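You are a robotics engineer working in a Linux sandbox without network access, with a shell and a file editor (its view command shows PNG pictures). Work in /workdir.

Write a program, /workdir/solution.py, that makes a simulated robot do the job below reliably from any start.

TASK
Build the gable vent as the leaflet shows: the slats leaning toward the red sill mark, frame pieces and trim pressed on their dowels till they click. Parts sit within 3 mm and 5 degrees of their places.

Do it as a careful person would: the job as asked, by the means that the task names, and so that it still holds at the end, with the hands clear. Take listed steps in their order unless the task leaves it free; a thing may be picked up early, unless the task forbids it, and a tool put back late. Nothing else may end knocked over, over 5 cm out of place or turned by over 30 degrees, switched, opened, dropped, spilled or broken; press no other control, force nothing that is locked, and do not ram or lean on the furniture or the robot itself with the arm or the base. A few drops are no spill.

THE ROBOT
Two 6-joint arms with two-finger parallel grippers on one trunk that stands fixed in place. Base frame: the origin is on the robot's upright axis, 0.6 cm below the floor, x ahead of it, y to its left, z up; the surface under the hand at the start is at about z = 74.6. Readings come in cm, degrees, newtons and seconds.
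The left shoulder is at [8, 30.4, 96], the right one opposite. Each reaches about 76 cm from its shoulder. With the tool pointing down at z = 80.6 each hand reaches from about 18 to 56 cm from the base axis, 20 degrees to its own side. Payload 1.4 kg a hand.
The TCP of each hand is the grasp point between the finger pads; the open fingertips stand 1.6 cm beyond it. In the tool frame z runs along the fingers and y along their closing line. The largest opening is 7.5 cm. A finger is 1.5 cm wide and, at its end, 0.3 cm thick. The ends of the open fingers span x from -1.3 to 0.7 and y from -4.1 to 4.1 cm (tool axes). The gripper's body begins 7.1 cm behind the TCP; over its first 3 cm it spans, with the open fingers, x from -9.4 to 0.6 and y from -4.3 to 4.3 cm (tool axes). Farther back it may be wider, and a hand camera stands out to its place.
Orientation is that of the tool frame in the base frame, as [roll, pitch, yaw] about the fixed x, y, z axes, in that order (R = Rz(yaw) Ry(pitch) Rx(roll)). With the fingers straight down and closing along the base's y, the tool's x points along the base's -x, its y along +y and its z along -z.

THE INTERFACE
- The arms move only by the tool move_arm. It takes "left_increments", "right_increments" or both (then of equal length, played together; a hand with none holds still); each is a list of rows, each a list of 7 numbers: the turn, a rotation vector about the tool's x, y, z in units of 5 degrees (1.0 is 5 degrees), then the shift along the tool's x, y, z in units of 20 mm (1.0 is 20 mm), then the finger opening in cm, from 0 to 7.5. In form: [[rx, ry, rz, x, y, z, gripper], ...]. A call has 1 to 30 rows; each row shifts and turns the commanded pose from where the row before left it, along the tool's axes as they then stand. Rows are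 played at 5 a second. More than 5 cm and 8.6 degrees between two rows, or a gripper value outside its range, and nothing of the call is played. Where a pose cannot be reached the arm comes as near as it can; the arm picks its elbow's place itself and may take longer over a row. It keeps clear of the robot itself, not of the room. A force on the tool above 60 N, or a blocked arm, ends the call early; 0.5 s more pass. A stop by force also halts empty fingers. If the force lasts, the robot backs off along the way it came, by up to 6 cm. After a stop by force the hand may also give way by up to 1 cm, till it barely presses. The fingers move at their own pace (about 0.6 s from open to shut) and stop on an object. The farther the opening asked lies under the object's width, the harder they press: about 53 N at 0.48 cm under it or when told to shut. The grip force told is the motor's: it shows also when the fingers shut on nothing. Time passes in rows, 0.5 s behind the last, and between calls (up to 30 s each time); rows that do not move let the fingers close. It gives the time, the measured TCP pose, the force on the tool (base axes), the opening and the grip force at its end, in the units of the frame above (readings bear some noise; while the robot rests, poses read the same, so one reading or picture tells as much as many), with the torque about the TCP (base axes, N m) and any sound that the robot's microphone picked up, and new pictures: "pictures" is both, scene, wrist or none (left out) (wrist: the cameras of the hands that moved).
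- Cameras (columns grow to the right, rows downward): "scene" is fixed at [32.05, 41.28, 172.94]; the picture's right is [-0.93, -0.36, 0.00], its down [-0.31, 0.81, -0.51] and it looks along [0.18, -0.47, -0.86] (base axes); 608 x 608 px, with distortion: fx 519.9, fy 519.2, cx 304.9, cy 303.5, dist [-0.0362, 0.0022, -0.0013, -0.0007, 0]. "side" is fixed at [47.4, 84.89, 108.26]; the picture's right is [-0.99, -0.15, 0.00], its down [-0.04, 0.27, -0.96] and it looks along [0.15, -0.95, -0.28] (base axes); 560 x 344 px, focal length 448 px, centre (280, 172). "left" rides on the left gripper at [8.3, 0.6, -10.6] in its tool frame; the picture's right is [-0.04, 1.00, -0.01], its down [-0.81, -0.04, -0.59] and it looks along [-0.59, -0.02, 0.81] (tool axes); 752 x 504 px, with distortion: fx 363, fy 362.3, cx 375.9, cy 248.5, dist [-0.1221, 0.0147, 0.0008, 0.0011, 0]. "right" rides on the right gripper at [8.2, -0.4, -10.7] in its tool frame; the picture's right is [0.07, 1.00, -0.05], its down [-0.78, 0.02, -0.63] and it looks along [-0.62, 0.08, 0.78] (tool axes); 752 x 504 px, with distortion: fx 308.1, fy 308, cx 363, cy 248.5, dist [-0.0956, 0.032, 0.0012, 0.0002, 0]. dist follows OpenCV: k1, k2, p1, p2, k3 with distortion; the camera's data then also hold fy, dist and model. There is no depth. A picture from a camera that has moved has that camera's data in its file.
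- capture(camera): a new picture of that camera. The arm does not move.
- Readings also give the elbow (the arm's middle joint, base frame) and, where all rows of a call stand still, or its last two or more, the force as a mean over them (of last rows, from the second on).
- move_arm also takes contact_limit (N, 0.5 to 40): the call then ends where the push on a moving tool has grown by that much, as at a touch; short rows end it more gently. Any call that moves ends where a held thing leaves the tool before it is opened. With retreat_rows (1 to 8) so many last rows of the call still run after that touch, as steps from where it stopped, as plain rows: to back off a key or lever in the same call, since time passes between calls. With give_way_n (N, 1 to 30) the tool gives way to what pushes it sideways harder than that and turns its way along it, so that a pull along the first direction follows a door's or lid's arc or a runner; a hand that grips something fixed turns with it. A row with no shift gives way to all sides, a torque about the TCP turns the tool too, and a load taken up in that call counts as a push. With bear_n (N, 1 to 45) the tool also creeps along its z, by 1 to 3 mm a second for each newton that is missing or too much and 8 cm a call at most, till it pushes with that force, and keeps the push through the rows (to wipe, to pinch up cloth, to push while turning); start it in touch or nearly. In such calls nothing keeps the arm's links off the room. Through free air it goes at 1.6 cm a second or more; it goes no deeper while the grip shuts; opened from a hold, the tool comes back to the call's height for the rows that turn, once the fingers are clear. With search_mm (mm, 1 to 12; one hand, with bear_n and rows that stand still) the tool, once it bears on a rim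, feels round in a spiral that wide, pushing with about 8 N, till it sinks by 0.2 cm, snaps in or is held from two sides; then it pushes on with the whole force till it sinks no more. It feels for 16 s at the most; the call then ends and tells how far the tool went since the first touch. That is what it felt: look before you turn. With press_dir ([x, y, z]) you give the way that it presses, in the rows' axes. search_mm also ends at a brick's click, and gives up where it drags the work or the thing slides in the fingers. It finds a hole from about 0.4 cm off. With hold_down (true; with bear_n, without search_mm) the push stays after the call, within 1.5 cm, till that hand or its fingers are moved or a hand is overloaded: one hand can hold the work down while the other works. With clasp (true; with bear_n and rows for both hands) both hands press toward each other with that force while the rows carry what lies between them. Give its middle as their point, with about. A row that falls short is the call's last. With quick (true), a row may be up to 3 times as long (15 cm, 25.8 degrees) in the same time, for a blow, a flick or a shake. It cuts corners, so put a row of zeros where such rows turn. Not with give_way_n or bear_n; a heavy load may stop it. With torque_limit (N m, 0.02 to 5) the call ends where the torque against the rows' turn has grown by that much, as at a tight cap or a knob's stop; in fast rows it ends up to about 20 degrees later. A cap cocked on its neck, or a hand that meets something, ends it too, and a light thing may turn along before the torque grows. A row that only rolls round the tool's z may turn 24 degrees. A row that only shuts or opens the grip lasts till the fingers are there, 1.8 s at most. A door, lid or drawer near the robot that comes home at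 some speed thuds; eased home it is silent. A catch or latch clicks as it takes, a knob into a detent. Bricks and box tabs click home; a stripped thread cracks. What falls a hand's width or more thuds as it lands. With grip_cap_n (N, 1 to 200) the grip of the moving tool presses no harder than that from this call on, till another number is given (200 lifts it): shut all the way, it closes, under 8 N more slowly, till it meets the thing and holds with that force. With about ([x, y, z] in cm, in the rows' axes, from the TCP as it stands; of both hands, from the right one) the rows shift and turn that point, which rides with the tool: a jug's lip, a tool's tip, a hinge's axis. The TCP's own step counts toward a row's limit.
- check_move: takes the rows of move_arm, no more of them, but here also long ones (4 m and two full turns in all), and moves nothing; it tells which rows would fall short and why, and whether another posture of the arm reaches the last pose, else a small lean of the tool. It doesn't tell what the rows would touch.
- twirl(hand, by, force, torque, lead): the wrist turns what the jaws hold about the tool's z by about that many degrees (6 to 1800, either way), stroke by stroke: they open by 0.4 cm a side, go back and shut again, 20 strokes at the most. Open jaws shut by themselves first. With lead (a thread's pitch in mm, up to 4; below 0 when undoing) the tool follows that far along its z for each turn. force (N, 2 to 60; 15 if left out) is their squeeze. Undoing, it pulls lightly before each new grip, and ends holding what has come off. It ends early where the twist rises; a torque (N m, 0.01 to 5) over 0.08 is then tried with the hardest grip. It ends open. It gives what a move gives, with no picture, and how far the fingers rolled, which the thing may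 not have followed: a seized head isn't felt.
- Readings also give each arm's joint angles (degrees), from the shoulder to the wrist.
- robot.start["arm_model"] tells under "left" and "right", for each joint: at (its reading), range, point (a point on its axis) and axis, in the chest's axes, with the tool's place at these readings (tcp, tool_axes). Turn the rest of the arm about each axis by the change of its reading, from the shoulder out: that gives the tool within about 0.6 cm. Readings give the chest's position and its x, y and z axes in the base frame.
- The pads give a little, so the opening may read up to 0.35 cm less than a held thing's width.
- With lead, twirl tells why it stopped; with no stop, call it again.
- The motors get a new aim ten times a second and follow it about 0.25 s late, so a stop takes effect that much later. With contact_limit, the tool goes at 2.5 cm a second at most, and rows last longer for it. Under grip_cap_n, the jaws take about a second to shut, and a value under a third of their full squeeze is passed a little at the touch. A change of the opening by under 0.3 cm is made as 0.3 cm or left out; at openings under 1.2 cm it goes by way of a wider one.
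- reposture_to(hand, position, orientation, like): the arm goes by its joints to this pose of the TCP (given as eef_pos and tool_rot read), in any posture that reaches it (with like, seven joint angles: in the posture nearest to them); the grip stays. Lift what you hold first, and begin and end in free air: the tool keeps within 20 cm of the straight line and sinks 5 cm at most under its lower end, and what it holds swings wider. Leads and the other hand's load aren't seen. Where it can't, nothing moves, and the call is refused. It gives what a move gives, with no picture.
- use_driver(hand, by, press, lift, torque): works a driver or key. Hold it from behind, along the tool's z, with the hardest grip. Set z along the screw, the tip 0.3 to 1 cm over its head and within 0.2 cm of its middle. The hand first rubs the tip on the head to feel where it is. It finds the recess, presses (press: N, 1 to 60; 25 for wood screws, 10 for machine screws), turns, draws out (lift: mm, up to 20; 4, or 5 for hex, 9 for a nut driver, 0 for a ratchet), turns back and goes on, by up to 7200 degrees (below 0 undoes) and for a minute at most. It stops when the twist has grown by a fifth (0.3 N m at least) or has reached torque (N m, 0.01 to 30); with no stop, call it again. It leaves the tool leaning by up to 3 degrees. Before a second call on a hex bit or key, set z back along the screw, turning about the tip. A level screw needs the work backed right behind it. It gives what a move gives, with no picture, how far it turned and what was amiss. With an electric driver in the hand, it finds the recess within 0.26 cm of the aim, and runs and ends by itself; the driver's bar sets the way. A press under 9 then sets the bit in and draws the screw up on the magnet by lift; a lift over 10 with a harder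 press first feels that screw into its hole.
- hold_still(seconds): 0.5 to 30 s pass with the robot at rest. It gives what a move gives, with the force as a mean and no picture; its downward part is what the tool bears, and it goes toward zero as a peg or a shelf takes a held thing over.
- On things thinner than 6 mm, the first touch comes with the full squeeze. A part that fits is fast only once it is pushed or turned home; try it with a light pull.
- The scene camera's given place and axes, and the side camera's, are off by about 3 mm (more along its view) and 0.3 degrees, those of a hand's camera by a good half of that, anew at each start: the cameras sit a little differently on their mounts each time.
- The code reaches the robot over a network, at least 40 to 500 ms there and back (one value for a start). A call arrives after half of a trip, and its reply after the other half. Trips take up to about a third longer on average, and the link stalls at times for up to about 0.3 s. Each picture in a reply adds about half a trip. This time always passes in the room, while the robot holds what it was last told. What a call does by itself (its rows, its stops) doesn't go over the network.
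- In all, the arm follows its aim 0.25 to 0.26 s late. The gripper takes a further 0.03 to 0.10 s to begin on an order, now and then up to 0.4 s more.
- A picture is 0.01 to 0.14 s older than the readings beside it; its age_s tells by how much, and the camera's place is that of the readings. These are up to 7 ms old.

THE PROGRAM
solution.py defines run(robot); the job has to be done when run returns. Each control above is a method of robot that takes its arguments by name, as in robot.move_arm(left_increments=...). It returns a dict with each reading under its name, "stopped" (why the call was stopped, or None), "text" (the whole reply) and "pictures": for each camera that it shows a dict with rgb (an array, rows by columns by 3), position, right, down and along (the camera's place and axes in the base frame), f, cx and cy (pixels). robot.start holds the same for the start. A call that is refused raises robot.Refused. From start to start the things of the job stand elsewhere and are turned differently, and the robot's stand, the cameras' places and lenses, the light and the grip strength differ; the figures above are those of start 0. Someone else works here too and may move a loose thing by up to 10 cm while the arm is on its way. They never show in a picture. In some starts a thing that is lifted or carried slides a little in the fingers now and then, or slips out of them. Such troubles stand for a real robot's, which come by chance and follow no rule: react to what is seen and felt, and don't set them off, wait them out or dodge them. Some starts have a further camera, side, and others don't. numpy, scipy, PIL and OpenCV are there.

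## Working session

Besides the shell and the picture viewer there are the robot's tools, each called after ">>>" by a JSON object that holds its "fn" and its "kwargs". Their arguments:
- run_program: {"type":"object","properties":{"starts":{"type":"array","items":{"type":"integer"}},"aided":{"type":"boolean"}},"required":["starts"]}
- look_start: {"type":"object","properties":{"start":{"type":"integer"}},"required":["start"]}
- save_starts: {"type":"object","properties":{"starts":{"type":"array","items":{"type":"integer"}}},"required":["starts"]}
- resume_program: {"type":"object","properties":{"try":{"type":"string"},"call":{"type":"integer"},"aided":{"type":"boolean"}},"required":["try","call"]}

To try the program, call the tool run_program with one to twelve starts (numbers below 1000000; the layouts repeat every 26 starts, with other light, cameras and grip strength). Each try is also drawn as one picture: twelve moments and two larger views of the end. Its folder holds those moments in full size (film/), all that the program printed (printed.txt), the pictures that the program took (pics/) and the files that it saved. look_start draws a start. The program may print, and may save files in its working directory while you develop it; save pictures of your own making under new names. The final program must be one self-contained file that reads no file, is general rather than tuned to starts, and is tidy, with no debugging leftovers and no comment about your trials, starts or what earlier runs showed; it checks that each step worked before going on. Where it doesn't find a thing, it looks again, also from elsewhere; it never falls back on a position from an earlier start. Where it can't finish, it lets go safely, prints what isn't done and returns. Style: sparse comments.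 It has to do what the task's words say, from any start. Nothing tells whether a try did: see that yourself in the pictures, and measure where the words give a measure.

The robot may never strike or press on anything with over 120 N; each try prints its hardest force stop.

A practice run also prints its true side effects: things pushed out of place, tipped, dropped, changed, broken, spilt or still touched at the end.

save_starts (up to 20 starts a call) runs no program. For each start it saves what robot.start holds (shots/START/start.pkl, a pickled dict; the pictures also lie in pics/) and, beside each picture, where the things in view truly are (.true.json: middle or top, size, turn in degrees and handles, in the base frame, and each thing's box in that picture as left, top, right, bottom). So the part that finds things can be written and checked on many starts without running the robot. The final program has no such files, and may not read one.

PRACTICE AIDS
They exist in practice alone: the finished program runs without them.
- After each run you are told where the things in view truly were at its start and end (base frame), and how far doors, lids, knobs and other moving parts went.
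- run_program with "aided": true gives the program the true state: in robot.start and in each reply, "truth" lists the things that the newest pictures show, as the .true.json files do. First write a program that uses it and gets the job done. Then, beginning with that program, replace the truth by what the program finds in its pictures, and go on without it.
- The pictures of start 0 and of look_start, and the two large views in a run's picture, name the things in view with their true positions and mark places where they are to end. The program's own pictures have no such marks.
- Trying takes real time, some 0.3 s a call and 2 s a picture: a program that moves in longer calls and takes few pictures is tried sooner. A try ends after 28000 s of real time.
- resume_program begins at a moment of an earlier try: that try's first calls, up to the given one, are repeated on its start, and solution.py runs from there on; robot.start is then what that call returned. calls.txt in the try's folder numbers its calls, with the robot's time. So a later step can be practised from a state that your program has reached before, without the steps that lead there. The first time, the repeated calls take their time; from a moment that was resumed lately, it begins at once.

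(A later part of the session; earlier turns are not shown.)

```bash
cd /workdir && cat src/a_geometry.py src/b_shapes.py
```

```text
"""Builds the gable vent: jambs, rails, slats, long trims, short trims. Units: cm, degrees, newtons."""
import copy
import itertools
import re

import cv2
import numpy as np
from scipy.spatial.transform import Rotation

# ---------------------------------------------------------------- geometry

X, Y, Z = np.eye(3)
SIDE = {"left": 1, "right": -1}
OTHER = {"left": "right", "right": "left"}


def shift(p):
    p = np.asarray(p, float)
    T = np.tile(np.eye(4), p.shape[:-1] + (1, 1))
    T[..., :3, 3] = p
    return T


def turn(axis, angle):
    a = np.radians(np.asarray(angle, float))
    i, j = {"x": (1, 2), "y": (2, 0), "z": (0, 1)}[axis]
    T = np.tile(np.eye(4), a.shape + (1, 1))
    T[..., i, i] = T[..., j, j] = np.cos(a)
    T[..., j, i] = np.sin(a)
    T[..., i, j] = -np.sin(a)
    return T


def inv(T):
    out = np.array(T)
    out[..., :3, :3] = np.swapaxes(T[..., :3, :3], -1, -2)
    out[..., :3, 3] = -np.einsum("...ji,...j->...i", T[..., :3, :3], T[..., :3, 3])
    return out


def apply(T, points):
    if T.ndim == 2:
        return np.asarray(points, float) @ T[:3, :3].T + T[:3, 3]
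    return points @ np.swapaxes(T[..., :3, :3], -1, -2) + T[..., None, :3, 3]


def norm(v):
    return np.linalg.norm(v, axis=-1)


def unit(v):
    return v / (norm(v)[..., None] + 1e-12)


def twist(d, pivot=(0, 0, 0)):
    """Motion by a rotation vector d[:3] about the pivot and a shift d[3:6]."""
    T = np.eye(4)
    T[:3, :3] = Rotation.from_rotvec(d[:3], degrees=True).as_matrix()
    T[:3, 3] = np.asarray(d[3:6]) + pivot - T[:3, :3] @ pivot
    return T


def between(A, B):
    """The twist about A's origin that takes pose A to pose B."""
    w = Rotation.from_matrix(B[..., :3, :3] @ np.swapaxes(A[..., :3, :3], -1, -2)).as_rotvec(degrees=True)
    return np.concatenate([w, B[..., :3, 3] - A[..., :3, 3]], -1)


def apart(A, B):
    d = between(A, B)
    return norm(d[..., 3:]), norm(d[..., :3])


def line(A, B, cm=2.0, degrees=7.0):
    d = between(A, B)
    n = int(max(1, np.ceil(norm(d[3:]) / cm), np.ceil(norm(d[:3]) / degrees)))
    return np.array([twist(d * k / n, A[:3, 3]) @ A for k in range(1, n + 1)])


def spread(degrees, cm, axes=None):
    """Square root of a twist's covariance, from its deviations along the axes of a pose."""
    S = np.diag(np.r_[np.ones(3) * degrees, np.ones(3) * cm])
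    return S if axes is None else np.kron(np.eye(2), axes[:3, :3]) @ S


def carry(pose, pivot):
    """Turns a twist in a pose's own axes into one about the pivot in base axes."""
    R = pose[:3, :3]
    return np.block([[R, 0 * R], [np.radians(np.cross(R.T, pivot - pose[:3, 3]).T), R]])


def grid(*ranges):
    return np.array(list(itertools.product(*ranges)), float)


def heading(v):
    return np.degrees(np.arctan2(v[..., 1], v[..., 0]))


def wrap(angle):
    return (angle + 180) % 360 - 180


def ramp(value, zero, one):
    return np.clip((value - zero) / (one - zero), 0, 1)


# ---------------------------------------------------------------- arm kinematics

DOWN = turn("y", 180)
UPPER_ARM, FOREARM, WRIST, TOOL = 26.4, (24.5, 0, 6.0), 7.4, (-4.4, 0, -16.63)
JOINT_LOW = np.array([-100, -60, -68, -178, -88, -118.0])
JOINT_HIGH = np.array([100, 118, 85, -2, 88, 118.0])
LINK_WEIGHTS = [((0, 0, 0), 0), ((0, 0, 13), 10), ((12, 0, 5), 10), ((0, 0, -3), 4), ((0, 0, -2), 4), ((0, 0, -7), 7)]


def shoulder(side):
    return np.array([6.0, 30.0 * SIDE[side], 96.0])


def links(side, q):
    """Poses of the six joints and the tool."""
    q = np.asarray(q, float)
    steps = [shoulder(side), (2, 0, 0), (0, 0, UPPER_ARM), FOREARM, (0, 0, -WRIST), (0, 0, 0)]
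    T, out = np.eye(4), []
    for k, (step, axis) in enumerate(zip(steps, "zyyyxz")):
        T = T @ shift(step) @ turn(axis, q[..., k])
        out.append(T)
    return out + [T @ shift(TOOL) @ DOWN]


def forward(side, q):
    return links(side, q)[-1]


def inverse(side, T):
    R = (T @ DOWN)[..., :3, :3]
    w = T[..., :3, 3] - R @ np.array(TOOL) - shoulder(side)
    swing = heading(w)
    R = turn("z", -swing)[..., :3, :3] @ R
    pitch = np.arctan2(R[..., 0, 2], R[..., 2, 2])
    lean = -np.arcsin(np.clip(R[..., 1, 2], -1, 1))
    roll = np.arctan2(R[..., 1, 0], R[..., 1, 1])
    out, up = norm(w[..., :2]) - 2 + WRIST * np.sin(pitch), w[..., 2] + WRIST * np.cos(pitch)
    a, b, d = UPPER_ARM, norm(FOREARM), np.hypot(out, up)
    bend = np.arccos(np.clip((d * d - a * a - b * b) / (2 * a * b), -1, 1)) - np.maximum(d - a - b, 0) / 10
    lift = np.arctan2(out, up) - np.arccos(np.clip((d * d + a * a - b * b) / (2 * a * d), -1, 1))
    elbow = bend - np.arctan2(FOREARM[0], FOREARM[2])
    return np.stack([swing, *np.degrees([lift, elbow, pitch - lift - elbow, lean, roll])], -1)


def slack(q):
    """Degrees left to the nearest joint limit; below zero the pose is out of reach."""
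    return np.minimum(q - JOINT_LOW, JOINT_HIGH - q).min(-1)


def screws(side, q, pivot):
    """The twist about the pivot that a degree of each joint makes; a column for each joint."""
    joints = links(side, q)
    axes = np.stack([T[..., :3, k] for T, k in zip(joints, (2, 1, 1, 1, 0, 2))], -2)
    levers = np.stack([pivot - T[..., :3, 3] for T in joints[:6]], -2)
    return np.swapaxes(np.concatenate([axes, np.radians(np.cross(axes, levers))], -1), -1, -2)


def own_load(side, q):
    """The torques (N m) that the arm's weight puts on its joints."""
    joints, weight, moment, torques = links(side, q), 0, 0, []
    for T, k, (centre, newtons) in zip(joints[5::-1], (2, 0, 1, 1, 1, 2), LINK_WEIGHTS[::-1]):
        weight, moment = weight + newtons, moment + newtons * (T[..., :3, :3] @ centre + T[..., :3, 3])
        torques.append((np.cross(Z, moment - weight * T[..., :3, 3]) * T[..., :3, k]).sum(-1) / 100)
    return np.stack(torques[::-1], -1)


# ---------------------------------------------------------------- the kit, at its nominal size

FRAME, WINDOW, WINDOW_DEPTH = (10.99, 14.0, 0.555), (6.95, 10.61), 0.82
SILL_MARK = (2.335, 12.845, 13.81)
JAMB, RAIL, SLAT = (1.12, 12.625, 2.325), (0.928, 6.854, 2.325), (0.36, 7.36, 2.5)
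LONG_TRIM, SHORT_TRIM, BEAD = (1.86, 13.56, 0.725), (1.86, 6.395, 0.725), (0.37, 0.25)
BOARD, SIGN = (12.61, 14.95, 0.374), (4.62, 0.24, 1.95)
JAMB_DOWEL, RAIL_DOWEL, JAMB_INSET = (8.32, 9.37), (4.21, 11.71), 0.288
DOWEL_RADIUS, DOWEL_HEIGHT, DOWEL_CHAMFER, HOLE_RADIUS = 0.35, 1.0, 0.12, 0.384
SLOT_PITCH, SLOT_DEPTH, SLOT_HALF, SLOT_FLARE, LEAN = 4.024, 0.58, 0.503, 0.178, 35.0
KIT = {"frame": 1, "board": 2, "left jamb": 1, "right jamb": 1, "rail": 2, "slat": 5, "long trim": 2, "short trim": 2}
CORNERS = grid((-1, 1), (-1, 1), (-1, 1))


class Shape:
    """The boxes that a thing fills and the edges that it shows. x runs across it, y along it, z up."""

    def __init__(self, material, half, flips=""):
        self.material, self.half = material, np.array(half, float)
        self.flips = np.array([np.eye(4)] + [turn(axis, 180) for axis in flips])
        self.boxes, self.dowels, self.holes, self.samples = [], [], [], []
        # Where which material shows, and what share of it is enough.
        self.patches = [(material, grid((-0.7, 0, 0.7), np.linspace(-0.92, 0.92, 9), (-0.6, 0.6)) * half, 0.85)]

    def edge(self, a, b, face=(0, 0, 0), other_face=(0, 0, 0), weight=1.0):
        a, b = np.array(a, float), np.array(b, float)
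        length = norm(b - a)
        n = max(1, int(length / 0.25))
        for t in (np.arange(n) + 0.5) / n:
            self.samples.append([*(a + t * (b - a)), *((b - a) / n), *face, *other_face, weight, min(t, 1 - t) * length])

    def box(self, centre, half, skip=lambda middle: False, coloured=True):
        centre, half = np.array(centre, float), np.array(half, float)
        self.boxes.append([centre, half])
        for k, s, t in itertools.product(range(3), (-1, 1), (-1, 1)):
            along, u, v = np.roll(np.eye(3), -k, 0)
            middle = s * u + t * v
            if not skip(middle):
                ends = (centre + (middle + end * along) * half for end in (-1, 1))
                self.edge(*ends, -s * u * coloured, -t * v * coloured)

    def hole(self, centre):
        self.holes.append(centre)
        for a in np.radians(np.arange(0, 360, 30)):
            out = np.array([np.cos(a), np.sin(a), 0])
            self.samples.append([*(centre + HOLE_RADIUS * out), *(np.cross(Z, out) * 0.2), *out, 0, 0, 0, 2.5, 0.08])

    def finish(self):
        s = np.array(self.samples)
        self.points, self.steps, self.faces = s[:, :3], s[:, 3:6], s[:, 6:12].reshape(-1, 2, 3)
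        self.weights, self.room = s[:, 12], s[:, 13]
        self.boxes = np.array(self.boxes)
        self.dowels, self.holes = (np.reshape(p, (-1, 3)) for p in (self.dowels, self.holes))
        a = np.radians(np.arange(0, 360, 15))
        rings = [(DOWEL_RADIUS, 0), (DOWEL_RADIUS, DOWEL_HEIGHT - 2 * DOWEL_CHAMFER),
                 (DOWEL_RADIUS - DOWEL_CHAMFER, DOWEL_HEIGHT)]
        self.dowel_rings = np.array([np.c_[r * np.cos(a), r * np.sin(a), 0 * a + z] for r, z in rings])
        pin = np.array([DOWEL_RADIUS, DOWEL_RADIUS, DOWEL_HEIGHT / 2])
        self.solids = np.array([*self.boxes, *([p + pin * Z, pin] for p in self.dowels)])
        skin = grid(*(np.linspace(-1, 1, int(h / 0.7) + 2) for h in self.half))
        self.hull = np.vstack([skin[(abs(skin) == 1).sum(1) > 1] * self.half, self.dowels + DOWEL_HEIGHT * Z])
        return self

    def scaled(self, size):
        shape = copy.copy(self)
        for name in ("half", "points", "steps", "room", "boxes", "dowels", "holes", "dowel_rings", "solids", "hull"):
            setattr(shape, name, getattr(self, name) * size)
        return shape


def frame_shape():
    (w, l, t), (ww, wl), (mark, inner, outer) = FRAME, WINDOW, SILL_MARK
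    s = Shape("pine", FRAME)
    s.box((0, 0, 0), FRAME)
    s.boxes = [[(0, 0, -WINDOW_DEPTH / 2), (ww, wl, t - WINDOW_DEPTH / 2)]]
    for k in (-1, 1):
        s.boxes += [[(k * (w + ww) / 2, 0, 0), ((w - ww) / 2, l, t)], [(0, k * (l + wl) / 2, 0), (ww, (l - wl) / 2, t)]]
        for a, b, out in (((k * ww, -wl), (k * ww, wl), k * X), ((-ww, k * wl), (ww, k * wl), k * Y)):
            s.edge((*a, t), (*b, t), out)
            s.edge((*a, t - WINDOW_DEPTH), (*b, t - WINDOW_DEPTH), weight=0.3)
        s.dowels += [(k * x, j * y, t) for x, y in (JAMB_DOWEL, RAIL_DOWEL) for j in (-1, 1)]
        s.edge((k * mark, -inner, t), (k * mark, -outer, t), k * X, weight=2)
    s.edge((-mark, -inner, t), (mark, -inner, t), Y, weight=2)
    s.patches = [("screen", grid(np.linspace(-0.8, 0.8, 4) * ww, np.linspace(-0.85, 0.85, 6) * wl, [0]), 0.7),
                 ("red", grid(np.linspace(-0.9, 0.9, 12) * mark, [-(inner + outer) / 2], [t]), 0.4)]
    return s.finish()


def jamb_shape(inward):
    t, l, h = JAMB
    s = Shape("pine", JAMB)
    s.box((0, 0, 0), JAMB, skip=lambda m: m[0] == inward and m[2] != 0)
    x, floor, slope, back = inward * t, inward * (t - SLOT_DEPTH), np.tan(np.radians(LEAN)), -inward * X
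    top, bottom = [-l], [-l]
    for y in SLOT_PITCH * np.arange(-2, 3):
        for k in (-1, 1):
            wall = y + k * SLOT_HALF
            top.append(wall - h * slope + k * SLOT_FLARE)
            bottom.append(wall + h * slope)
            s.edge((x, bottom[-1], -h), (x, wall - (h - 0.8) * slope, h - 0.8), k * Y)
            s.edge((x, top[-1], h), (floor, top[-1], h), k * Y)
        s.edge((floor, top[-2], h), (floor, top[-1], h), back)
    for ends, z in ((top + [l], h), (bottom + [l], -h)):
        for a, b in zip(ends[::2], ends[1::2]):
            s.edge((x, a, z), (x, b, z), back, -np.sign(z) * Z)
    for k in (-1, 1):
        s.dowels.append((-inward * JAMB_INSET, k * JAMB_DOWEL[1], h))
        s.hole((-inward * JAMB_INSET, k * JAMB_DOWEL[1], -h))
    return s.finish()


def rail_shape():
    s = Shape("pine", RAIL, "z")
    s.box((0, 0, 0), RAIL)
    for k in (-1, 1):
        s.dowels.append((0, k * RAIL_DOWEL[0], RAIL[2]))
        s.hole((0, k * RAIL_DOWEL[0], -RAIL[2]))
    return s.finish()


def slat_shape():
    s = Shape("cedar", SLAT, "zxy")
    s.box((0, 0, 0), SLAT)
    return s.finish()


def trim_shape(half, hole):
    (w, l, h), inner, bead = half, half[0] - BEAD[0], BEAD[1]
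    s = Shape("white", half, "z")
    s.box((0, 0, -bead / 2), (w, l, h - bead / 2), skip=lambda m: m[2] == 1)
    for k in (-1, 1):
        s.boxes.append([(k * (w + inner) / 2, 0, h - bead / 2), ((w - inner) / 2, l, bead / 2)])
        s.edge((k * w, -l, h), (k * w, l, h), -k * X, -Z)
        s.edge((-inner, k * l, h - bead), (inner, k * l, h - bead), -k * Y, -Z)
    for z, k in itertools.product((-h, h - bead), (-1, 1)):
        s.hole((0, k * hole, z))
    return s.finish()


def board_shape():
    s = Shape("green", BOARD)
    s.box((0, 0, 0), BOARD)
    s.box((0, BOARD[1] - SIGN[1], BOARD[2] + SIGN[2]), SIGN, coloured=False)
    s.patches = [("green", grid(*[np.linspace(-0.93, 0.93, 9)] * 2, [1]) * BOARD, 0.3)]
    return s.finish()


SHAPES = {"frame": frame_shape(), "board": board_shape(), "left jamb": jamb_shape(1), "right jamb": jamb_shape(-1),
          "rail": rail_shape(), "slat": slat_shape(), "long trim": trim_shape(LONG_TRIM, JAMB_DOWEL[1]),
          "short trim": trim_shape(SHORT_TRIM, RAIL_DOWEL[0])}


class Seat:
    """A part's place on the frame, whose sill is at -y."""

    def __init__(self, name, kind, place, attitude=np.eye(4)):
        self.name, self.kind, self.place, self.attitude, self.part = name, kind, np.array(place), attitude, None

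    def local(self, size):
        return shift(self.place * size) @ self.attitude


def leaflet():
    low, high = FRAME[2] + JAMB[2], FRAME[2] + 2 * JAMB[2] + LONG_TRIM[2]
    across, sides, ends = turn("z", 90), (("left", -1), ("right", 1)), (("head", 1), ("sill", -1))
    return [[Seat(f"{n} jamb", f"{n} jamb", (k * (JAMB_DOWEL[0] - JAMB_INSET), 0, low)) for n, k in sides],
            [Seat(f"{n} rail", "rail", (0, k * RAIL_DOWEL[1], low), across) for n, k in ends],
            [Seat(f"slat {k + 3}", "slat", (0, k * SLOT_PITCH, low), turn("x", LEAN) @ across) for k in range(2, -3, -1)],
            [Seat(f"{n} trim", "long trim", (k * JAMB_DOWEL[0], 0, high)) for n, k in sides],
            [Seat(f"{n} trim", "short trim", (0, k * RAIL_DOWEL[1], high), across) for n, k in ends]]


class Thing:
    def __init__(self, kind, shape, pose):
        self.kind, self.shape, self.pose = kind, shape, pose

    @property
    def middle(self):
        return self.pose[:3, 3]

    def at(self, pose):
        return Thing(self.kind, self.shape, pose)


def box_distance(points, solids):
    out = abs(points[..., None, :] - solids[:, 0]) - solids[:, 1]
    return (norm(np.maximum(out, 0)) + np.minimum(out.max(-1), 0)).min(-1)
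```

```bash
cd /workdir && cat src/c_vision.py
```

```text
# ---------------------------------------------------------------- pictures

OPPONENT = np.array([[0.3, 0.5, 0.2], [1.1, -1.1, 0], [0.45, 0.45, -0.9]], np.float32)


def lookup(image, uv):
    """Bilinear samples of an image at any array of pixel positions."""
    flat = np.asarray(uv, np.float32).reshape(-1, 2)
    padded = np.zeros((len(flat) // 512 * 512 + 512, 2), np.float32)
    padded[:len(flat)] = flat
    out = cv2.remap(image, padded.reshape(-1, 512, 2), None, cv2.INTER_LINEAR, borderMode=cv2.BORDER_REPLICATE)
    return out.reshape(len(padded), -1)[:len(flat)].reshape(np.shape(uv)[:-1] + image.shape[2:])


def likeness(material, rgb):
    """From 0 to 1: how well colours suit a material."""
    r, g, b = np.moveaxis(np.log(rgb + 12), -1, 0)
    red, yellow, glare = r - g, g - b, ramp(rgb[..., 0], 215, 250)
    if material == "green":
        return ramp(red, -0.02, -0.1)
    if material == "screen":
        return ramp(rgb[..., 1], 170, 110) * ramp(abs(red), 0.25, 0.14) * ramp(yellow, 0.25, 0.12)
    if material == "red":
        return ramp(red, 0.3, 0.55)
    if material == "cedar":
        return ramp(red, 0.18, 0.3)
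    if material == "white":
        return ramp(abs(red), 0.17, 0.11) * ramp(yellow, 0.17, 0.08) * ramp(rgb[..., 1], 35, 70)
    return ramp(red, -0.1, -0.02) * ramp(red, 0.38, 0.27) * ramp(yellow + 0.05 * glare, 0.02, 0.09)


class View:
    """A picture with its camera; `blocked` marks the pixels that the robot covers."""

    def __init__(self, picture):
        self.rgb = np.ascontiguousarray(picture["rgb"], np.uint8)
        self.size = np.array(self.rgb.shape[1::-1])
        self.focal = np.array([picture["f"], picture.get("fy", picture["f"])])
        self.centre = np.array([picture["cx"], picture["cy"]])
        self.dist = np.array(picture.get("dist", np.zeros(5)), float)
        self.pose = shift(picture["position"])
        self.pose[:3, :3] = Rotation.from_matrix(np.transpose([picture[k] for k in ("right", "down", "along")])).as_matrix()
        self.widest = 1.3 * norm(self.size / 2 / self.focal)
        self.blocked = np.zeros(self.rgb.shape[:2], np.uint8)
        self.smooth = cv2.GaussianBlur(self.rgb.astype(np.float32), (0, 0), 0.7)
        colour = self.smooth @ OPPONENT.T
        self.light = cv2.GaussianBlur(colour[..., 0], (0, 0), 3) + 40
        self.slopes = [cv2.Scharr(colour, cv2.CV_32F, *d, scale=1 / 32) for d in ((1, 0), (0, 1))]
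        self.grain = np.percentile(norm(self.slopes[0][::3, ::3]), 35)

    @property
    def eye(self):
        return self.pose[:3, 3]

    def project(self, points):
        p = (points - self.eye) @ self.pose[:3, :3]
        depth = np.maximum(p[..., 2], 1e-2)
        x, y = p[..., 0] / depth, p[..., 1] / depth
        k1, k2, p1, p2, k3 = self.dist
        near = x * x + y * y < self.widest ** 2
        r = np.where(near, x * x + y * y, self.widest ** 2)
        gain = 1 + r * (k1 + r * (k2 + r * k3))
        u = x * gain + near * (2 * p1 * x * y + p2 * (r + 2 * x * x))
        v = y * gain + near * (2 * p2 * x * y + p1 * (r + 2 * y * y))
        return np.clip(np.stack([u, v], -1) * self.focal + self.centre, -4000, 4000)

    def rays(self, uv):
        flat = seen = (uv - self.centre) / self.focal
        for _ in range(10):
            rays = np.concatenate([flat, np.ones_like(flat[..., :1])], -1) @ self.pose[:3, :3].T
            flat = flat + seen - (self.project(self.eye + rays) - self.centre) / self.focal
        return rays

    def free(self, uv, border=3):
        inside = ((uv > border) & (uv < self.size - 1 - border)).all(-1)
        px = np.clip(np.rint(uv).astype(int), 0, self.size - 1)
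        return inside & (self.blocked[px[..., 1], px[..., 0]] == 0)

    def sees(self, points, things):
        seen = self.free(self.project(points))
        for thing in things if seen.any() else ():
            back = inv(thing.pose)
            eye, index = apply(back, self.eye), np.flatnonzero(seen)
            rays = apply(back, points[index]) - eye
            near = norm(np.cross(unit(rays), eye)) < norm(thing.shape.half)
            index, rays = index[near], rays[near] + 1e-9
            for centre, half in thing.shape.boxes:
                a, b = (centre - half + 0.012 - eye) / rays, (centre + half - 0.012 - eye) / rays
                enter, leave = np.minimum(a, b).max(1), np.maximum(a, b).min(1)
                seen[index[(enter < leave) & (enter < 1) & (leave > 0)]] = False
        return seen

    def likeness(self, material, uv):
        return likeness(material, lookup(self.smooth, uv))


def outline(view, thing, others, spacing):
    """Visible edge samples: place, picture normal, weight, half length in pixels, which sides show the thing."""
    shape, R = thing.shape, thing.pose[:3, :3]
    points = apply(thing.pose, shape.points)
    uv = view.project(points)
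    run = view.project(points + shape.steps @ R.T) - uv
    share = np.minimum(norm(run) * np.maximum(shape.weights, 1) / spacing, 1) * view.free(uv) * (norm(points - view.eye) > 5)
    index = np.flatnonzero(np.diff(np.floor(np.r_[0, np.cumsum(share)] + 0.5)))
    index = index[view.sees(points[index], [thing, *others])]
    points, uv, run = points[index], uv[index], run[index]
    normal = unit(run[:, ::-1] * (1, -1))
    inward = np.einsum("nfk,nk->nf", view.project(points[:, None] + shape.faces[index] @ R.T * 0.5) - uv[:, None], normal)
    sides = np.stack([(inward < -0.8).any(1), (inward > 0.8).any(1)], 1)
    reach = np.minimum(shape.room[index] * norm(run) / norm(shape.steps[index]) * 0.7, 4)
    found = [(points, normal, np.minimum(shape.weights[index], 1), reach, sides, index)]
    for k, foot in enumerate(shape.dowels):
        rings = apply(thing.pose, foot + shape.dowel_rings)
        across = 2 * shape.dowel_rings[0, 0, 0] * view.focal[0] / norm(rings[0, 0] - view.eye)
        if across < 5 or not view.sees(rings.mean(1)[1:], [thing, *others]).all():
            continue
        flat = view.project(rings)
        up = np.radians(heading(flat[2].mean(0) - flat[0].mean(0)))
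        a = up + np.radians([90, 270, 90, 270, 0, 180, 45, 135, 225, 315][:10 if across > 12 else 6])
        normal = np.c_[np.cos(a), np.sin(a)]
        best = (flat.reshape(-1, 2) @ normal.T).argmax(0)
        points = rings.reshape(-1, 3)[best]
        k4 = best[:4] % rings.shape[1]
        points[:4] = rings[0, k4] + (rings[1, k4] - rings[0, k4]) * np.array([0.3, 0.3, 0.7, 0.7])[:, None]
        keep = view.sees(points, [thing, *others])
        n = keep.sum()
        found.append((points[keep], normal[keep], np.ones(n), np.full(n, across / 10), np.zeros((n, 2), bool),
                      -1 - (k * 72 + best[keep])))
    return [np.concatenate(column) for column in zip(*found)]


class Edges:
    """The picture's edges near a model's outline: per sample, a few offsets along the normal with their strengths."""

    def __init__(self, views, things, others, pivot, root, spacing, widest):
        rows = []
        for view, thing in itertools.product(views, things):
            rest = [t for t in (*things, *others) if t is not thing]
            points, normal, weight, reach, sides, index = outline(view, thing, rest, spacing)
            if not len(points):
                continue
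            uv = view.project(points)
            slope = np.einsum("nak,nk->na", view.project(points[:, None] + 0.01 * np.eye(3)) - uv[:, None], normal) * 100
            arm = points - pivot
            jacobian = np.c_[np.radians(np.cross(arm, slope)), slope, (arm * slope).sum(1)]
            span = int(np.clip(2.5 * np.percentile(norm(jacobian[:, :len(root)] @ root), 90) + 3, 4, widest))
            offset, strength = self.search(view, thing.shape.material, uv, normal, reach, sides, span)
            rows.append((jacobian, weight, offset, strength, points, index, slope))
        self.count = sum(len(r[0]) for r in rows)
        if self.count:
            self.jacobian, self.weight, self.offset, self.strength, self.points, self.index, self.slope = map(np.concatenate, zip(*rows))

    @staticmethod
    def search(view, material, uv, normal, reach, sides, span, keep=7):
        tangent = normal[:, ::-1] * (1, -1)
        steps = np.arange(-span - 1, span + 2)
        spots = uv[:, None] + steps[:, None] * normal[:, None]
        taps = spots + (np.linspace(-1, 1, 3)[:, None, None] * reach[:, None] * tangent)[:, :, None]
        gx, gy = (lookup(g, taps).mean(0) for g in view.slopes)
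        across, along = (norm(gx * d[:, 0, None, None] + gy * d[:, 1, None, None]) for d in (normal, tangent))
        before, here, after = across[:, :-2], across[:, 1:-1], across[:, 2:]
        clear = np.maximum(here - 1.2 * along[:, 1:-1] - 0.6 * view.grain, 0) * ((here > before) & (here >= after))
        clear = clear / (clear + 0.012 * lookup(view.light, spots[:, 1:-1]))
        offset = steps[1:-1] + np.clip(0.5 * (after - before) / np.maximum(2 * here - before - after, 1e-6), -0.5, 0.5)
        for side, k in zip(sides.T, (-2, 2)):
            like = view.likeness(material, spots[side, 1:-1] + k * normal[side, None])
            clear[side] *= 0.15 + 0.85 * like
        best = np.argsort(-clear, 1)[:, :keep]
        return np.take_along_axis(offset, best, 1), np.take_along_axis(clear, best, 1)

    def match(self, moved, blur):
        return self.strength * np.exp(-0.5 * ((self.offset - moved[:, None]) / blur) ** 2)

    def score(self, moved, blur):
        return self.weight @ self.match(moved, blur).max(1)

    def explore(self, J, home, count):
        """Good starting points among many random draws from the prior."""
        draws = np.random.default_rng(0).normal(size=(count, J.shape[1])) * np.linspace(0.3, 1.4, count)[:, None] + home
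        blur = np.clip(np.median(norm(J)) / 3, 1.2, 4)
        steps = np.arange(-45, 46)
        table = (self.strength[:, :, None] * np.exp(-0.5 * ((self.offset[:, :, None] - steps) / blur) ** 2)).max(1)
        cells = np.clip(np.rint(draws @ J.T).astype(int) + 45, 0, 90)
        scores = table[np.arange(len(J)), cells] @ self.weight - ((draws - home) ** 2).sum(1) / 2
        return draws[np.argsort(-scores)[:8]], blur

    def descend(self, J, home, u, blurs):
        for blur in blurs:
            match = self.match(J @ u, blur)
            total = match.sum(1)
            aim = (match * self.offset).sum(1) / (total + 1e-9)
            w = self.weight * total / (total + 0.15) / max(blur, 0.8) ** 2
            u = np.linalg.solve((J.T * w) @ J + np.eye(len(u)), (J.T * w) @ aim + home)
        return self.score(J @ u, 1.0) - ((u - home) ** 2).sum() / 2, u, w, aim


class Fit:
    """Moves things as one body, within the prior `root`, till their outlines meet the pictures' edges.

    quality is the share of the outline that is met; info and pull are the normal equations for a further twist
    and change of size."""

    def __init__(self, views, things, others, root, pivot=None, spacing=7, draws=1500, rounds=3, fine=False):
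        pivot = things[0].middle if pivot is None else pivot
        others = [t for t in others if t not in things]
        u = np.zeros(root.shape[1])
        self.motion, self.quality, self.count = np.eye(4), 0.0, 0
        for k in range(fine, fine + rounds):
            moved = [t.at(self.motion @ t.pose) for t in things]
            edges = Edges(views, moved, others, apply(self.motion, pivot), root, spacing * (1 if k else 1.5),
                          (40, 7, 4)[min(k, 2)])
            if edges.count < 8:
                self.quality = 0.0
                break
            J = edges.jacobian[:, :len(root)] @ root
            starts, blurs = [0 * u], [2, 1.5, 1, 0.8, 0.7] if k < 2 else [0.8, 0.7, 0.6]
            if k == 0 and draws:
                more, blur = edges.explore(J, -u, draws)
                starts, blurs = starts + list(more), np.geomspace(1.5 * blur, 1, 8)
            _, step, w, aim = max((edges.descend(J, -u, start, blurs) for start in starts), key=lambda r: r[0])
            u = u + step
            self.motion = twist(root @ u, pivot)
            self.count = edges.weight.sum()
            self.quality = edges.score(J @ step, 1.0) / self.count
            self.info, self.pull = (edges.jacobian.T * w) @ edges.jacobian, (edges.jacobian.T * w) @ (aim - J @ step)
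        self.change = root @ u
        self.pose = self.motion @ things[0].pose
```

```bash
cd /workdir && cat src/d_arm.py src/e_world.py
```

```text
# ---------------------------------------------------------------- what is believed


class Belief:
    """One Gaussian over all that is uncertain. Each owner keeps its own mean and takes corrections to it."""

    def __init__(self, size=180):
        self.cov, self.owners, self.spare = np.zeros((size, size)), [], np.eye(size)

    def enrol(self, root, correct):
        rows, self.spare = self.spare[:len(root)], self.spare[len(root):]
        self.owners.append((rows, correct))
        self.renew(rows, root)
        return rows

    def renew(self, rows, root, keep=0.0):
        fade = 1 + (keep - 1) * rows.sum(0)
        self.cov = self.cov * np.outer(fade, fade) + rows.T @ root @ root.T @ rows

    def root(self, J):
        values, vectors = np.linalg.eigh(J @ self.cov @ J.T)
        return vectors * np.sqrt(np.maximum(values, 0))

    def surprise(self, H, z):
        return np.sqrt(z @ np.linalg.solve(H @ self.cov @ H.T + np.eye(len(z)), z))

    def learn(self, measures):
        """Each measure is a function that gives a Jacobian and a residual, both scaled to unit noise."""
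        total = np.zeros(len(self.cov))
        for _ in range(2):
            H, z = map(np.concatenate, zip(*(measure() for measure in measures)))
            gain = np.linalg.solve(H @ self.cov @ H.T + np.eye(len(z)), H @ self.cov).T
            step = gain @ (z + H @ total) - total
            total += step
            for rows, correct in self.owners:
                correct(rows @ step)
        self.cov = self.cov - gain @ H @ self.cov
        self.cov = (self.cov + self.cov.T) / 2


class Placed:
    """Something whose pose is believed. It rides on its parent, if it has one."""

    def __init__(self, belief):
        self.belief, self.parent, self.local = belief, None, None
        self.rows = belief.enrol(np.zeros((6, 6)), self.correct)

    def correct(self, step):
        if self.local is not None:
            self.local = self.local @ twist(step)

    @property
    def pose(self):
        return self.parent.pose @ self.local if self.parent else self.local

    def jacobian(self, pivot):
        own = carry(self.pose, pivot) @ self.rows
        return own + self.parent.jacobian(pivot) if self.parent else own

    def put(self, pose, degrees, cm, parent=None, axes=None):
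        self.parent, self.local = parent, inv(parent.pose) @ pose if parent else pose
        self.doubt(degrees, cm, axes, keep=0)

    def doubt(self, degrees, cm, axes=None, keep=1):
        relative = np.eye(4) if axes is None else inv(self.pose) @ axes
        self.belief.renew(self.rows, carry(relative, np.zeros(3)) @ spread(degrees, cm), keep)


class Body(Placed, Thing):
    def __init__(self, belief, kind, shapes):
        super().__init__(belief)
        self.kind, self.shapes = kind, shapes

    @property
    def shape(self):
        return self.shapes[self.kind]


# ---------------------------------------------------------------- one arm

# A finger's sections: tool z, tool x of its back edge, thickness.
FINGER = np.array([(1.6, -0.5, 0.3), (-0.6, -2.6, 0.7), (-1.8, -3.8, 1.1), (-3.2, -5.2, 1.8), (-4.5, -7.0, 2.6),
                   (-5.3, -9.4, 2.9), (-7.1, -9.4, 2.9)])
FINGER_FRONT, TIP, WIDEST = 0.68, 1.6, 7.5
FINGERTIPS = grid((FINGER[0, 1], FINGER_FRONT), (-FINGER[0, 2], FINGER[0, 2]), [TIP])
PALM = grid((-9.4, FINGER_FRONT), (-5, 5), (-9.2, -6.4))
# Balls round the gripper's motor, the camera and its boom: tool x, y, z and radius.
HAND_BALLS = np.array([(-4.4, 0, -11, 3.6), (-4.4, 0, -14, 3.6), (-4.4, 0, -17, 4.0), (8.8, 0, -11.6, 1.5),
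                       (6.5, 0, -11.6, 0.9), (4.5, 0, -11.6, 0.9), (2.5, 0, -11.6, 0.9), (0.5, 0, -11.6, 0.9)])
LIMBS = [(1, grid([0], [0], (9, 15, 21, 26.4))), (2, grid((2, 7, 12, 17, 21, 24.5), [0], [6])),
         (3, np.array([(0, 0, -5), (5, 0, -7.4)]))]
LIMB_RADIUS = 4.5
# A joint trails its aim by up to FRICTION; that lag builds up by STICKING times the joint's own motion.
FRICTION = np.array([0.26, 0.74, 0.37, 0.43, 0.46, 0.32])
STICKING = np.array([1.2, 4.5, 2.6, 1.8, 2.3, 1.6])
STIFFNESS = np.array([1.3, 1.3, 1.3, 0.26, 0.2, 0.2])
WANDER = np.array([0.13, 0.09, 0.11, 0.18, 0.18, 0.18])


def read_pose(reply, side):
    T = shift(reply[side + "_eef_pos"])
    T[:3, :3] = Rotation.from_euler("xyz", reply[side + "_tool_rot"], degrees=True).as_matrix()
    return T


def hand_hulls(width):
    hulls = [PALM]
    for k, pair in itertools.product((-1, 1), zip(FINGER, FINGER[1:])):
        hulls.append(np.vstack([grid((back, FINGER_FRONT), (k * width / 2, k * (width / 2 + thick)), [z])
                                for z, back, thick in pair]))
    return hulls


def hand_skin():
    """Balls over the shut hand: x, y, z, radius, and the way along y that each goes as the hand opens."""
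    balls = [(*ball, 0) for ball in HAND_BALLS]
    balls += [(x, y, -7.4, 1.3, 0) for x, y in grid(np.linspace(-8.8, 0, 5), np.linspace(-4.2, 4.2, 5))]
    for z in (1.6, 1.0, 0.3, -0.6, -1.8, -3.2, -4.5, -5.4):
        back, thick = (np.interp(-z, -FINGER[:, 0], FINGER[:, k]) for k in (1, 2))
        for x, y, k in grid(np.linspace(back, FINGER_FRONT, 3 if z > 0 else 5), (0, thick), (-1, 1)):
            balls.append((x, k * y, z, 0, k))
    return np.array(balls)


HAND_SKIN = hand_skin()


def hand_points(tool, width):
    return apply(tool, HAND_SKIN[:, :3] + np.multiply.outer(width, HAND_SKIN[:, 4:] * Y) / 2)


class Arm:
    """Readings and aim of one arm, and how its true pose differs from the one that is read."""

    def __init__(self, belief, side, start):
        self.belief, self.side, self.held, self.touching = belief, side, None, False
        self.q = self.aim = self.goal = self.visited = inverse(side, read_pose(start, side))
        self.width, self.opening = start[side + "_width"], WIDEST
        self.droop, self.lag = np.zeros((2, 6))
        self.home = forward(side, self.q)[:3, 3]
        # Rows: joint offsets, twist of the base, sag per N m, backlash, what varies from posture to posture.
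        self.errors = np.zeros((5, 6))
        self.errors[2:4] = (0, 0.05, 0.06, 0.21, 0.31, 0), (0, -0.08, -0.26, 0.11, 0.16, 0)
        root = np.diag(np.ravel([(0.3, 0.3, 0.3, 1.9, 1.6, 2.6), (0.65, 0.65, 0.45, 0.28, 0.28, 0.28),
                                 (0, 0.02, 0.03, 0.1, 0.1, 0.1), (0, 0.15, 0.13, 0.13, 0.1, 0.1), WANDER]))
        root[9:12, :6] = -screws(side, self.q, self.home)[3:] @ root[:6, :6]
        self.rows = belief.enrol(root, self.correct)
        self.correct(np.zeros(30))
        self.lens, self.camera = View(start["pictures"][side]), Placed(belief)
        self.camera.put(self.pose @ inv(read_pose(start, side)) @ self.lens.pose, 0.12, 0.15, self)
        block(self.lens, [apply(read_pose(start, side), hull) for hull in hand_hulls(WIDEST)], 8)
        self.rest = np.array([20.0 * SIDE[side], -35, 20, -45, 0, 0])

    def correct(self, step):
        self.errors += step.reshape(5, 6)
        self.base = twist(self.errors[1], self.home)
        self.pose = self.tool(self.visited)

    def visit(self, q):
        """Pictures are from now on taken as made in this posture."""
        keep = np.exp(-norm(q - self.visited) / 25 - 0.005)
        self.belief.renew(self.rows[24:], np.diag(WANDER) * np.sqrt(1 - keep ** 2), keep)
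        self.visited = q
        self.correct(np.r_[np.zeros(24), (keep - 1) * self.errors[4]])

    def unsettle(self, touching):
        """A touch, and the end of one, bends the links a little."""
        if touching or self.touching:
            self.belief.renew(self.rows[24:], np.diag(WANDER) * (1 + touching), 0.3)
            self.correct(np.r_[np.zeros(24), -0.7 * self.errors[4]])
        self.touching = touching

    def offsets(self, q):
        load = own_load(self.side, q)
        return self.errors[0] + self.errors[2] * load + self.errors[3] * np.tanh(load / 0.1) + self.errors[4]

    def tool(self, q):
        return self.base @ forward(self.side, q + self.offsets(q))

    def solve(self, tool):
        q = true = inverse(self.side, inv(self.base) @ tool)
        for _ in range(3):
            q = true - self.offsets(q)
        return q

    def solve_roughly(self, tool):
        return inverse(self.side, inv(self.base) @ tool) - self.errors[0]

    def jacobian(self, pivot):
        load = own_load(self.side, self.visited)
        joints = screws(self.side, self.visited + self.errors[0], apply(inv(self.base), pivot))
        parts = [joints, carry(shift(self.home), pivot), joints * load, joints * np.tanh(load / 0.1), joints]
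        return np.hstack(parts) @ self.rows

    def limbs(self, q):
        """Centres of the balls round the upper arm, the forearm and the wrist."""
        joints = links(self.side, q + self.errors[0])
        return np.concatenate([apply(self.base @ joints[k], centres) for k, centres in LIMBS], -2)

    def hulls(self):
        ball = unit(np.vstack([CORNERS, np.eye(3), -np.eye(3)])) * 1.12
        return ([apply(self.pose, hull) for hull in hand_hulls(self.width)]
                + [apply(self.pose, b[:3] + b[3] * ball) for b in HAND_BALLS]
                + [centre + LIMB_RADIUS * ball for centre in self.limbs(self.q)])

    def give(self, q, force, point):
        """How far beyond q the joints are to be aimed for the hand to exert a force at a point."""
        return np.degrees(force @ screws(self.side, q, point)[..., 3:, :]) / 100 / STIFFNESS

    def weight(self, q):
        if not self.held:
            return 0
        newtons = 0.0045 * 8 * self.held.shape.boxes[:, 1].prod(1).sum()
        return self.give(q, newtons * Z, (forward(self.side, q) @ self.held.local)[..., :3, 3])

    def lead(self, path, start):
        """The aims that take the joints along a path in spite of friction and load."""
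        lags, self.goal = [], path[-1]
        for step in np.diff([start, *path], axis=0):
            self.lag = np.clip(self.lag + STICKING * step, -FRICTION, FRICTION)
            lags.append(self.lag)
        return path + self.droop + self.weight(path) + lags


def block(view, hulls, margin):
    for hull in hulls:
        if ((hull - view.eye) @ view.pose[:3, 2]).min() > 1:
            shape = cv2.convexHull(view.project(hull).astype(np.int32))
            cv2.fillConvexPoly(view.blocked, shape, 1)
            cv2.polylines(view.blocked, [shape], True, 1, 2 * margin)


# ---------------------------------------------------------------- the work table as it is believed to be

PLATFORM = np.array([[(0, 0, 82.5), (14, 45, 6.5)]])
SIGHTING_FLOOR = np.diag([0.05, 0.05, 0.05, 0.012, 0.012, 0.012, 0.001]) ** 2


class Sighting:
    """What one picture tells about one body's pose relative to the camera."""

    def __init__(self, world, view, body, fit):
        self.world, self.view, self.body, self.size = world, view, body, world.size
        self.quality, self.count, self.relative = fit.quality, fit.count, inv(view.pose) @ fit.pose
        axes = np.eye(7)
        axes[:6, :6] = spread(1, 1, fit.pose)
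        trust = min(2.0, 60 / fit.count)
        info, pull = trust * axes.T @ fit.info @ axes, trust * axes.T @ fit.pull
        soften = np.linalg.inv(np.eye(7) + info @ SIGHTING_FLOOR)
        values, vectors = np.linalg.eigh(soften @ info)
        values = np.sqrt(np.maximum(values, 1e-6))
        self.scale, self.residual = (vectors * values).T, vectors.T @ soften @ pull / values

    def __call__(self):
        camera, pose = self.view.camera, self.body.pose
        J = spread(1, 1, pose).T @ (self.body.jacobian(pose[:3, 3]) - camera.jacobian(pose[:3, 3]))
        off = np.r_[between(np.eye(4), inv(pose) @ camera.pose @ self.relative), self.size - self.world.size]
        return self.scale @ np.vstack([J, self.world.rows[0]]), self.residual + self.scale @ off


class World:
    def __init__(self, start):
        self.belief, self.size, self.table, self.shapes = Belief(), 1.02, 74.3, {}
        self.rows = self.belief.enrol(np.diag([0.04, 1.0]), self.correct)
        self.correct(np.zeros(2))
        self.arms = {side: Arm(self.belief, side, start) for side in SIDE}
        self.overhead = Placed(self.belief)
        self.overhead.put(View(start["pictures"]["scene"]).pose, 0.3, (0.3, 0.3, 0.6))
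        self.bodies = [Body(self.belief, kind, self.shapes) for kind, count in KIT.items() for _ in range(count)]
        self.edge = None
        self.frame, self.boards, self.parts = self.bodies[0], self.bodies[1:3], self.bodies[3:]

    def correct(self, step):
        self.size, self.table = self.size + step[0], self.table + step[1]
        self.shapes.update({kind: shape.scaled(self.size) for kind, shape in SHAPES.items()})

    def known(self, *but):
        return [body for body in self.bodies if body.local is not None and body not in but]

    def other(self, arm):
        return self.arms[OTHER[arm.side]]

    def seat_pose(self, seat):
        return self.frame.pose @ seat.local(self.size)

    def inland(self, points):
        """How far points lie behind the table's near edge."""
        return points[..., :2] @ self.edge[:2] - self.edge[2]

    def lay_flat(self, body):
        """Takes in that a body lies on the table."""
        def measure():
            J, up = body.jacobian(body.middle), body.pose[:3, 2]
            half = body.shape.half[2]
            H = np.array([J[0], J[1], J[5] - self.rows[1] - half * self.rows[0]])
            z = np.array([np.degrees(up[1]), -np.degrees(up[0]), self.table + half - body.middle[2]])
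            return H / 0.02, z / 0.02
        self.belief.learn([measure])

    def view(self, name, picture):
        view = View(picture)
        view.arm = self.arms.get(name)
        view.camera = view.arm.camera if view.arm else self.overhead
        view.pose, view.q = view.camera.pose, view.arm and view.arm.q
        for arm in self.arms.values():
            block(view, arm.hulls(), 5 if arm is view.arm else 2)
        return view

    def looseness(self, body, anchor):
        root = self.belief.root(body.jacobian(body.middle) - anchor.jacobian(body.middle))
        return np.radians(np.linalg.norm(root[:3])) * 3 + np.linalg.norm(root[3:])

    def study(self, views, focus=None):
        """Matches the bodies to each picture, group by rigid group, then the one in focus to all pictures at once."""
        for view in views:
            if view.arm:
                view.arm.visit(view.q)
            view.pose, view.met = view.camera.pose, {}
            still = {body: body.at(body.pose) for body in self.known()}
            shown = {body: outline(view, thing, [t for t in still.values() if t is not thing], 7)[2].sum()
                     for body, thing in still.items() if body is not focus}
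            waiting = sorted((body for body in shown if shown[body] >= 12), key=shown.get, reverse=True)
            while waiting:
                groups = [[b for b in waiting if self.looseness(b, anchor) < 0.3] for anchor in waiting[:4]]
                group = max(groups, key=lambda bodies: sum(map(shown.get, bodies)))
                waiting = [body for body in waiting if body not in group]
                self.sight([view], group)
        if focus:
            self.sight(views, [focus], True)

    def sight(self, views, group, restless=False):
        pivot = np.mean([body.middle for body in group], 0)
        roots = [self.belief.root(group[0].jacobian(pivot) - view.camera.jacobian(pivot)) for view in views]
        root = np.hstack([max(roots, key=np.linalg.norm), spread(0.1, 0.04)])
        things, others = [b.at(b.pose) for b in group], [b.at(b.pose) for b in self.known(*group)]
        whole, sightings = None, []
        for widen in (1.3, 4):
            if whole is None or whole.quality < (0.65 if restless else 0.45):
                draws = int(np.clip(1500 * np.linalg.norm(root[:3]) * widen, 300, 9000))
                fit = Fit(views, things, others, root * widen, pivot, draws=draws)
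                whole = fit if whole is None or fit.quality > whole.quality + 0.08 else whole
        things = [t.at(whole.motion @ t.pose) for t in things]
        for view, (body, thing) in itertools.product(views, zip(group, things)):
            fit = Fit([view], [thing], things + others, spread(0.4, 0.08), draws=0, rounds=1, fine=True)
            view.met[body] = fit.quality, fit.count
            if min(whole.quality, fit.quality) > 0.36 and fit.count >= 12:
                sightings.append(Sighting(self, view, body, fit))
        if restless and whole.quality > 0.5 and any(self.belief.surprise(*sighting()) > 6 for sighting in sightings):
            group[0].doubt(3, 0.5)
        sightings = [sighting for sighting in sightings if self.belief.surprise(*sighting()) < 9]
        if sightings:
            self.belief.learn(sightings)
        for view in views:
            view.pose = view.camera.pose

    def clearance(self, points, radii, things):
        """For each cloud of balls, its gap to the table or the robot's platform, then to each thing; 3 cm at most."""
        radii = np.broadcast_to(radii, points.shape[:-1])
        gaps = np.full((len(points), len(things) + 1), 3.0)
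        floor, close = np.minimum(points[..., 2] - self.table - radii, 3), points[..., 0] < 24
        floor[close] = np.minimum(floor[close], box_distance(points[close], PLATFORM) - radii[close] - 1.5)
        gaps[:, 0] = floor.min(1)
        low, high = (points - radii[..., None]).min(1) - 3, (points + radii[..., None]).max(1) + 3
        for k, thing in enumerate(things, 1):
            pose, solids = thing.pose, thing.shape.solids
            corners = apply(pose, (solids[:, None, 0] + CORNERS * solids[:, None, 1]).reshape(-1, 3))
            clouds = np.flatnonzero(((low < corners.max(0)) & (high > corners.min(0))).all(1))
            i, j = np.nonzero(points[clouds, :, 2] - radii[clouds] < corners[:, 2].max() + 3)
            i = clouds[i]
            local = apply(inv(pose), points[i, j])
            near = (abs(local) - (abs(solids[:, 0]) + solids[:, 1]).max(0)).max(1) - radii[i, j] < 3
            np.minimum.at(gaps[:, k], i[near], box_distance(local[near], solids) - radii[i, j][near])
        return gaps

    def hand_clearance(self, tools, width, things):
        return self.clearance(hand_points(tools, width), HAND_SKIN[:, 3], things)
```

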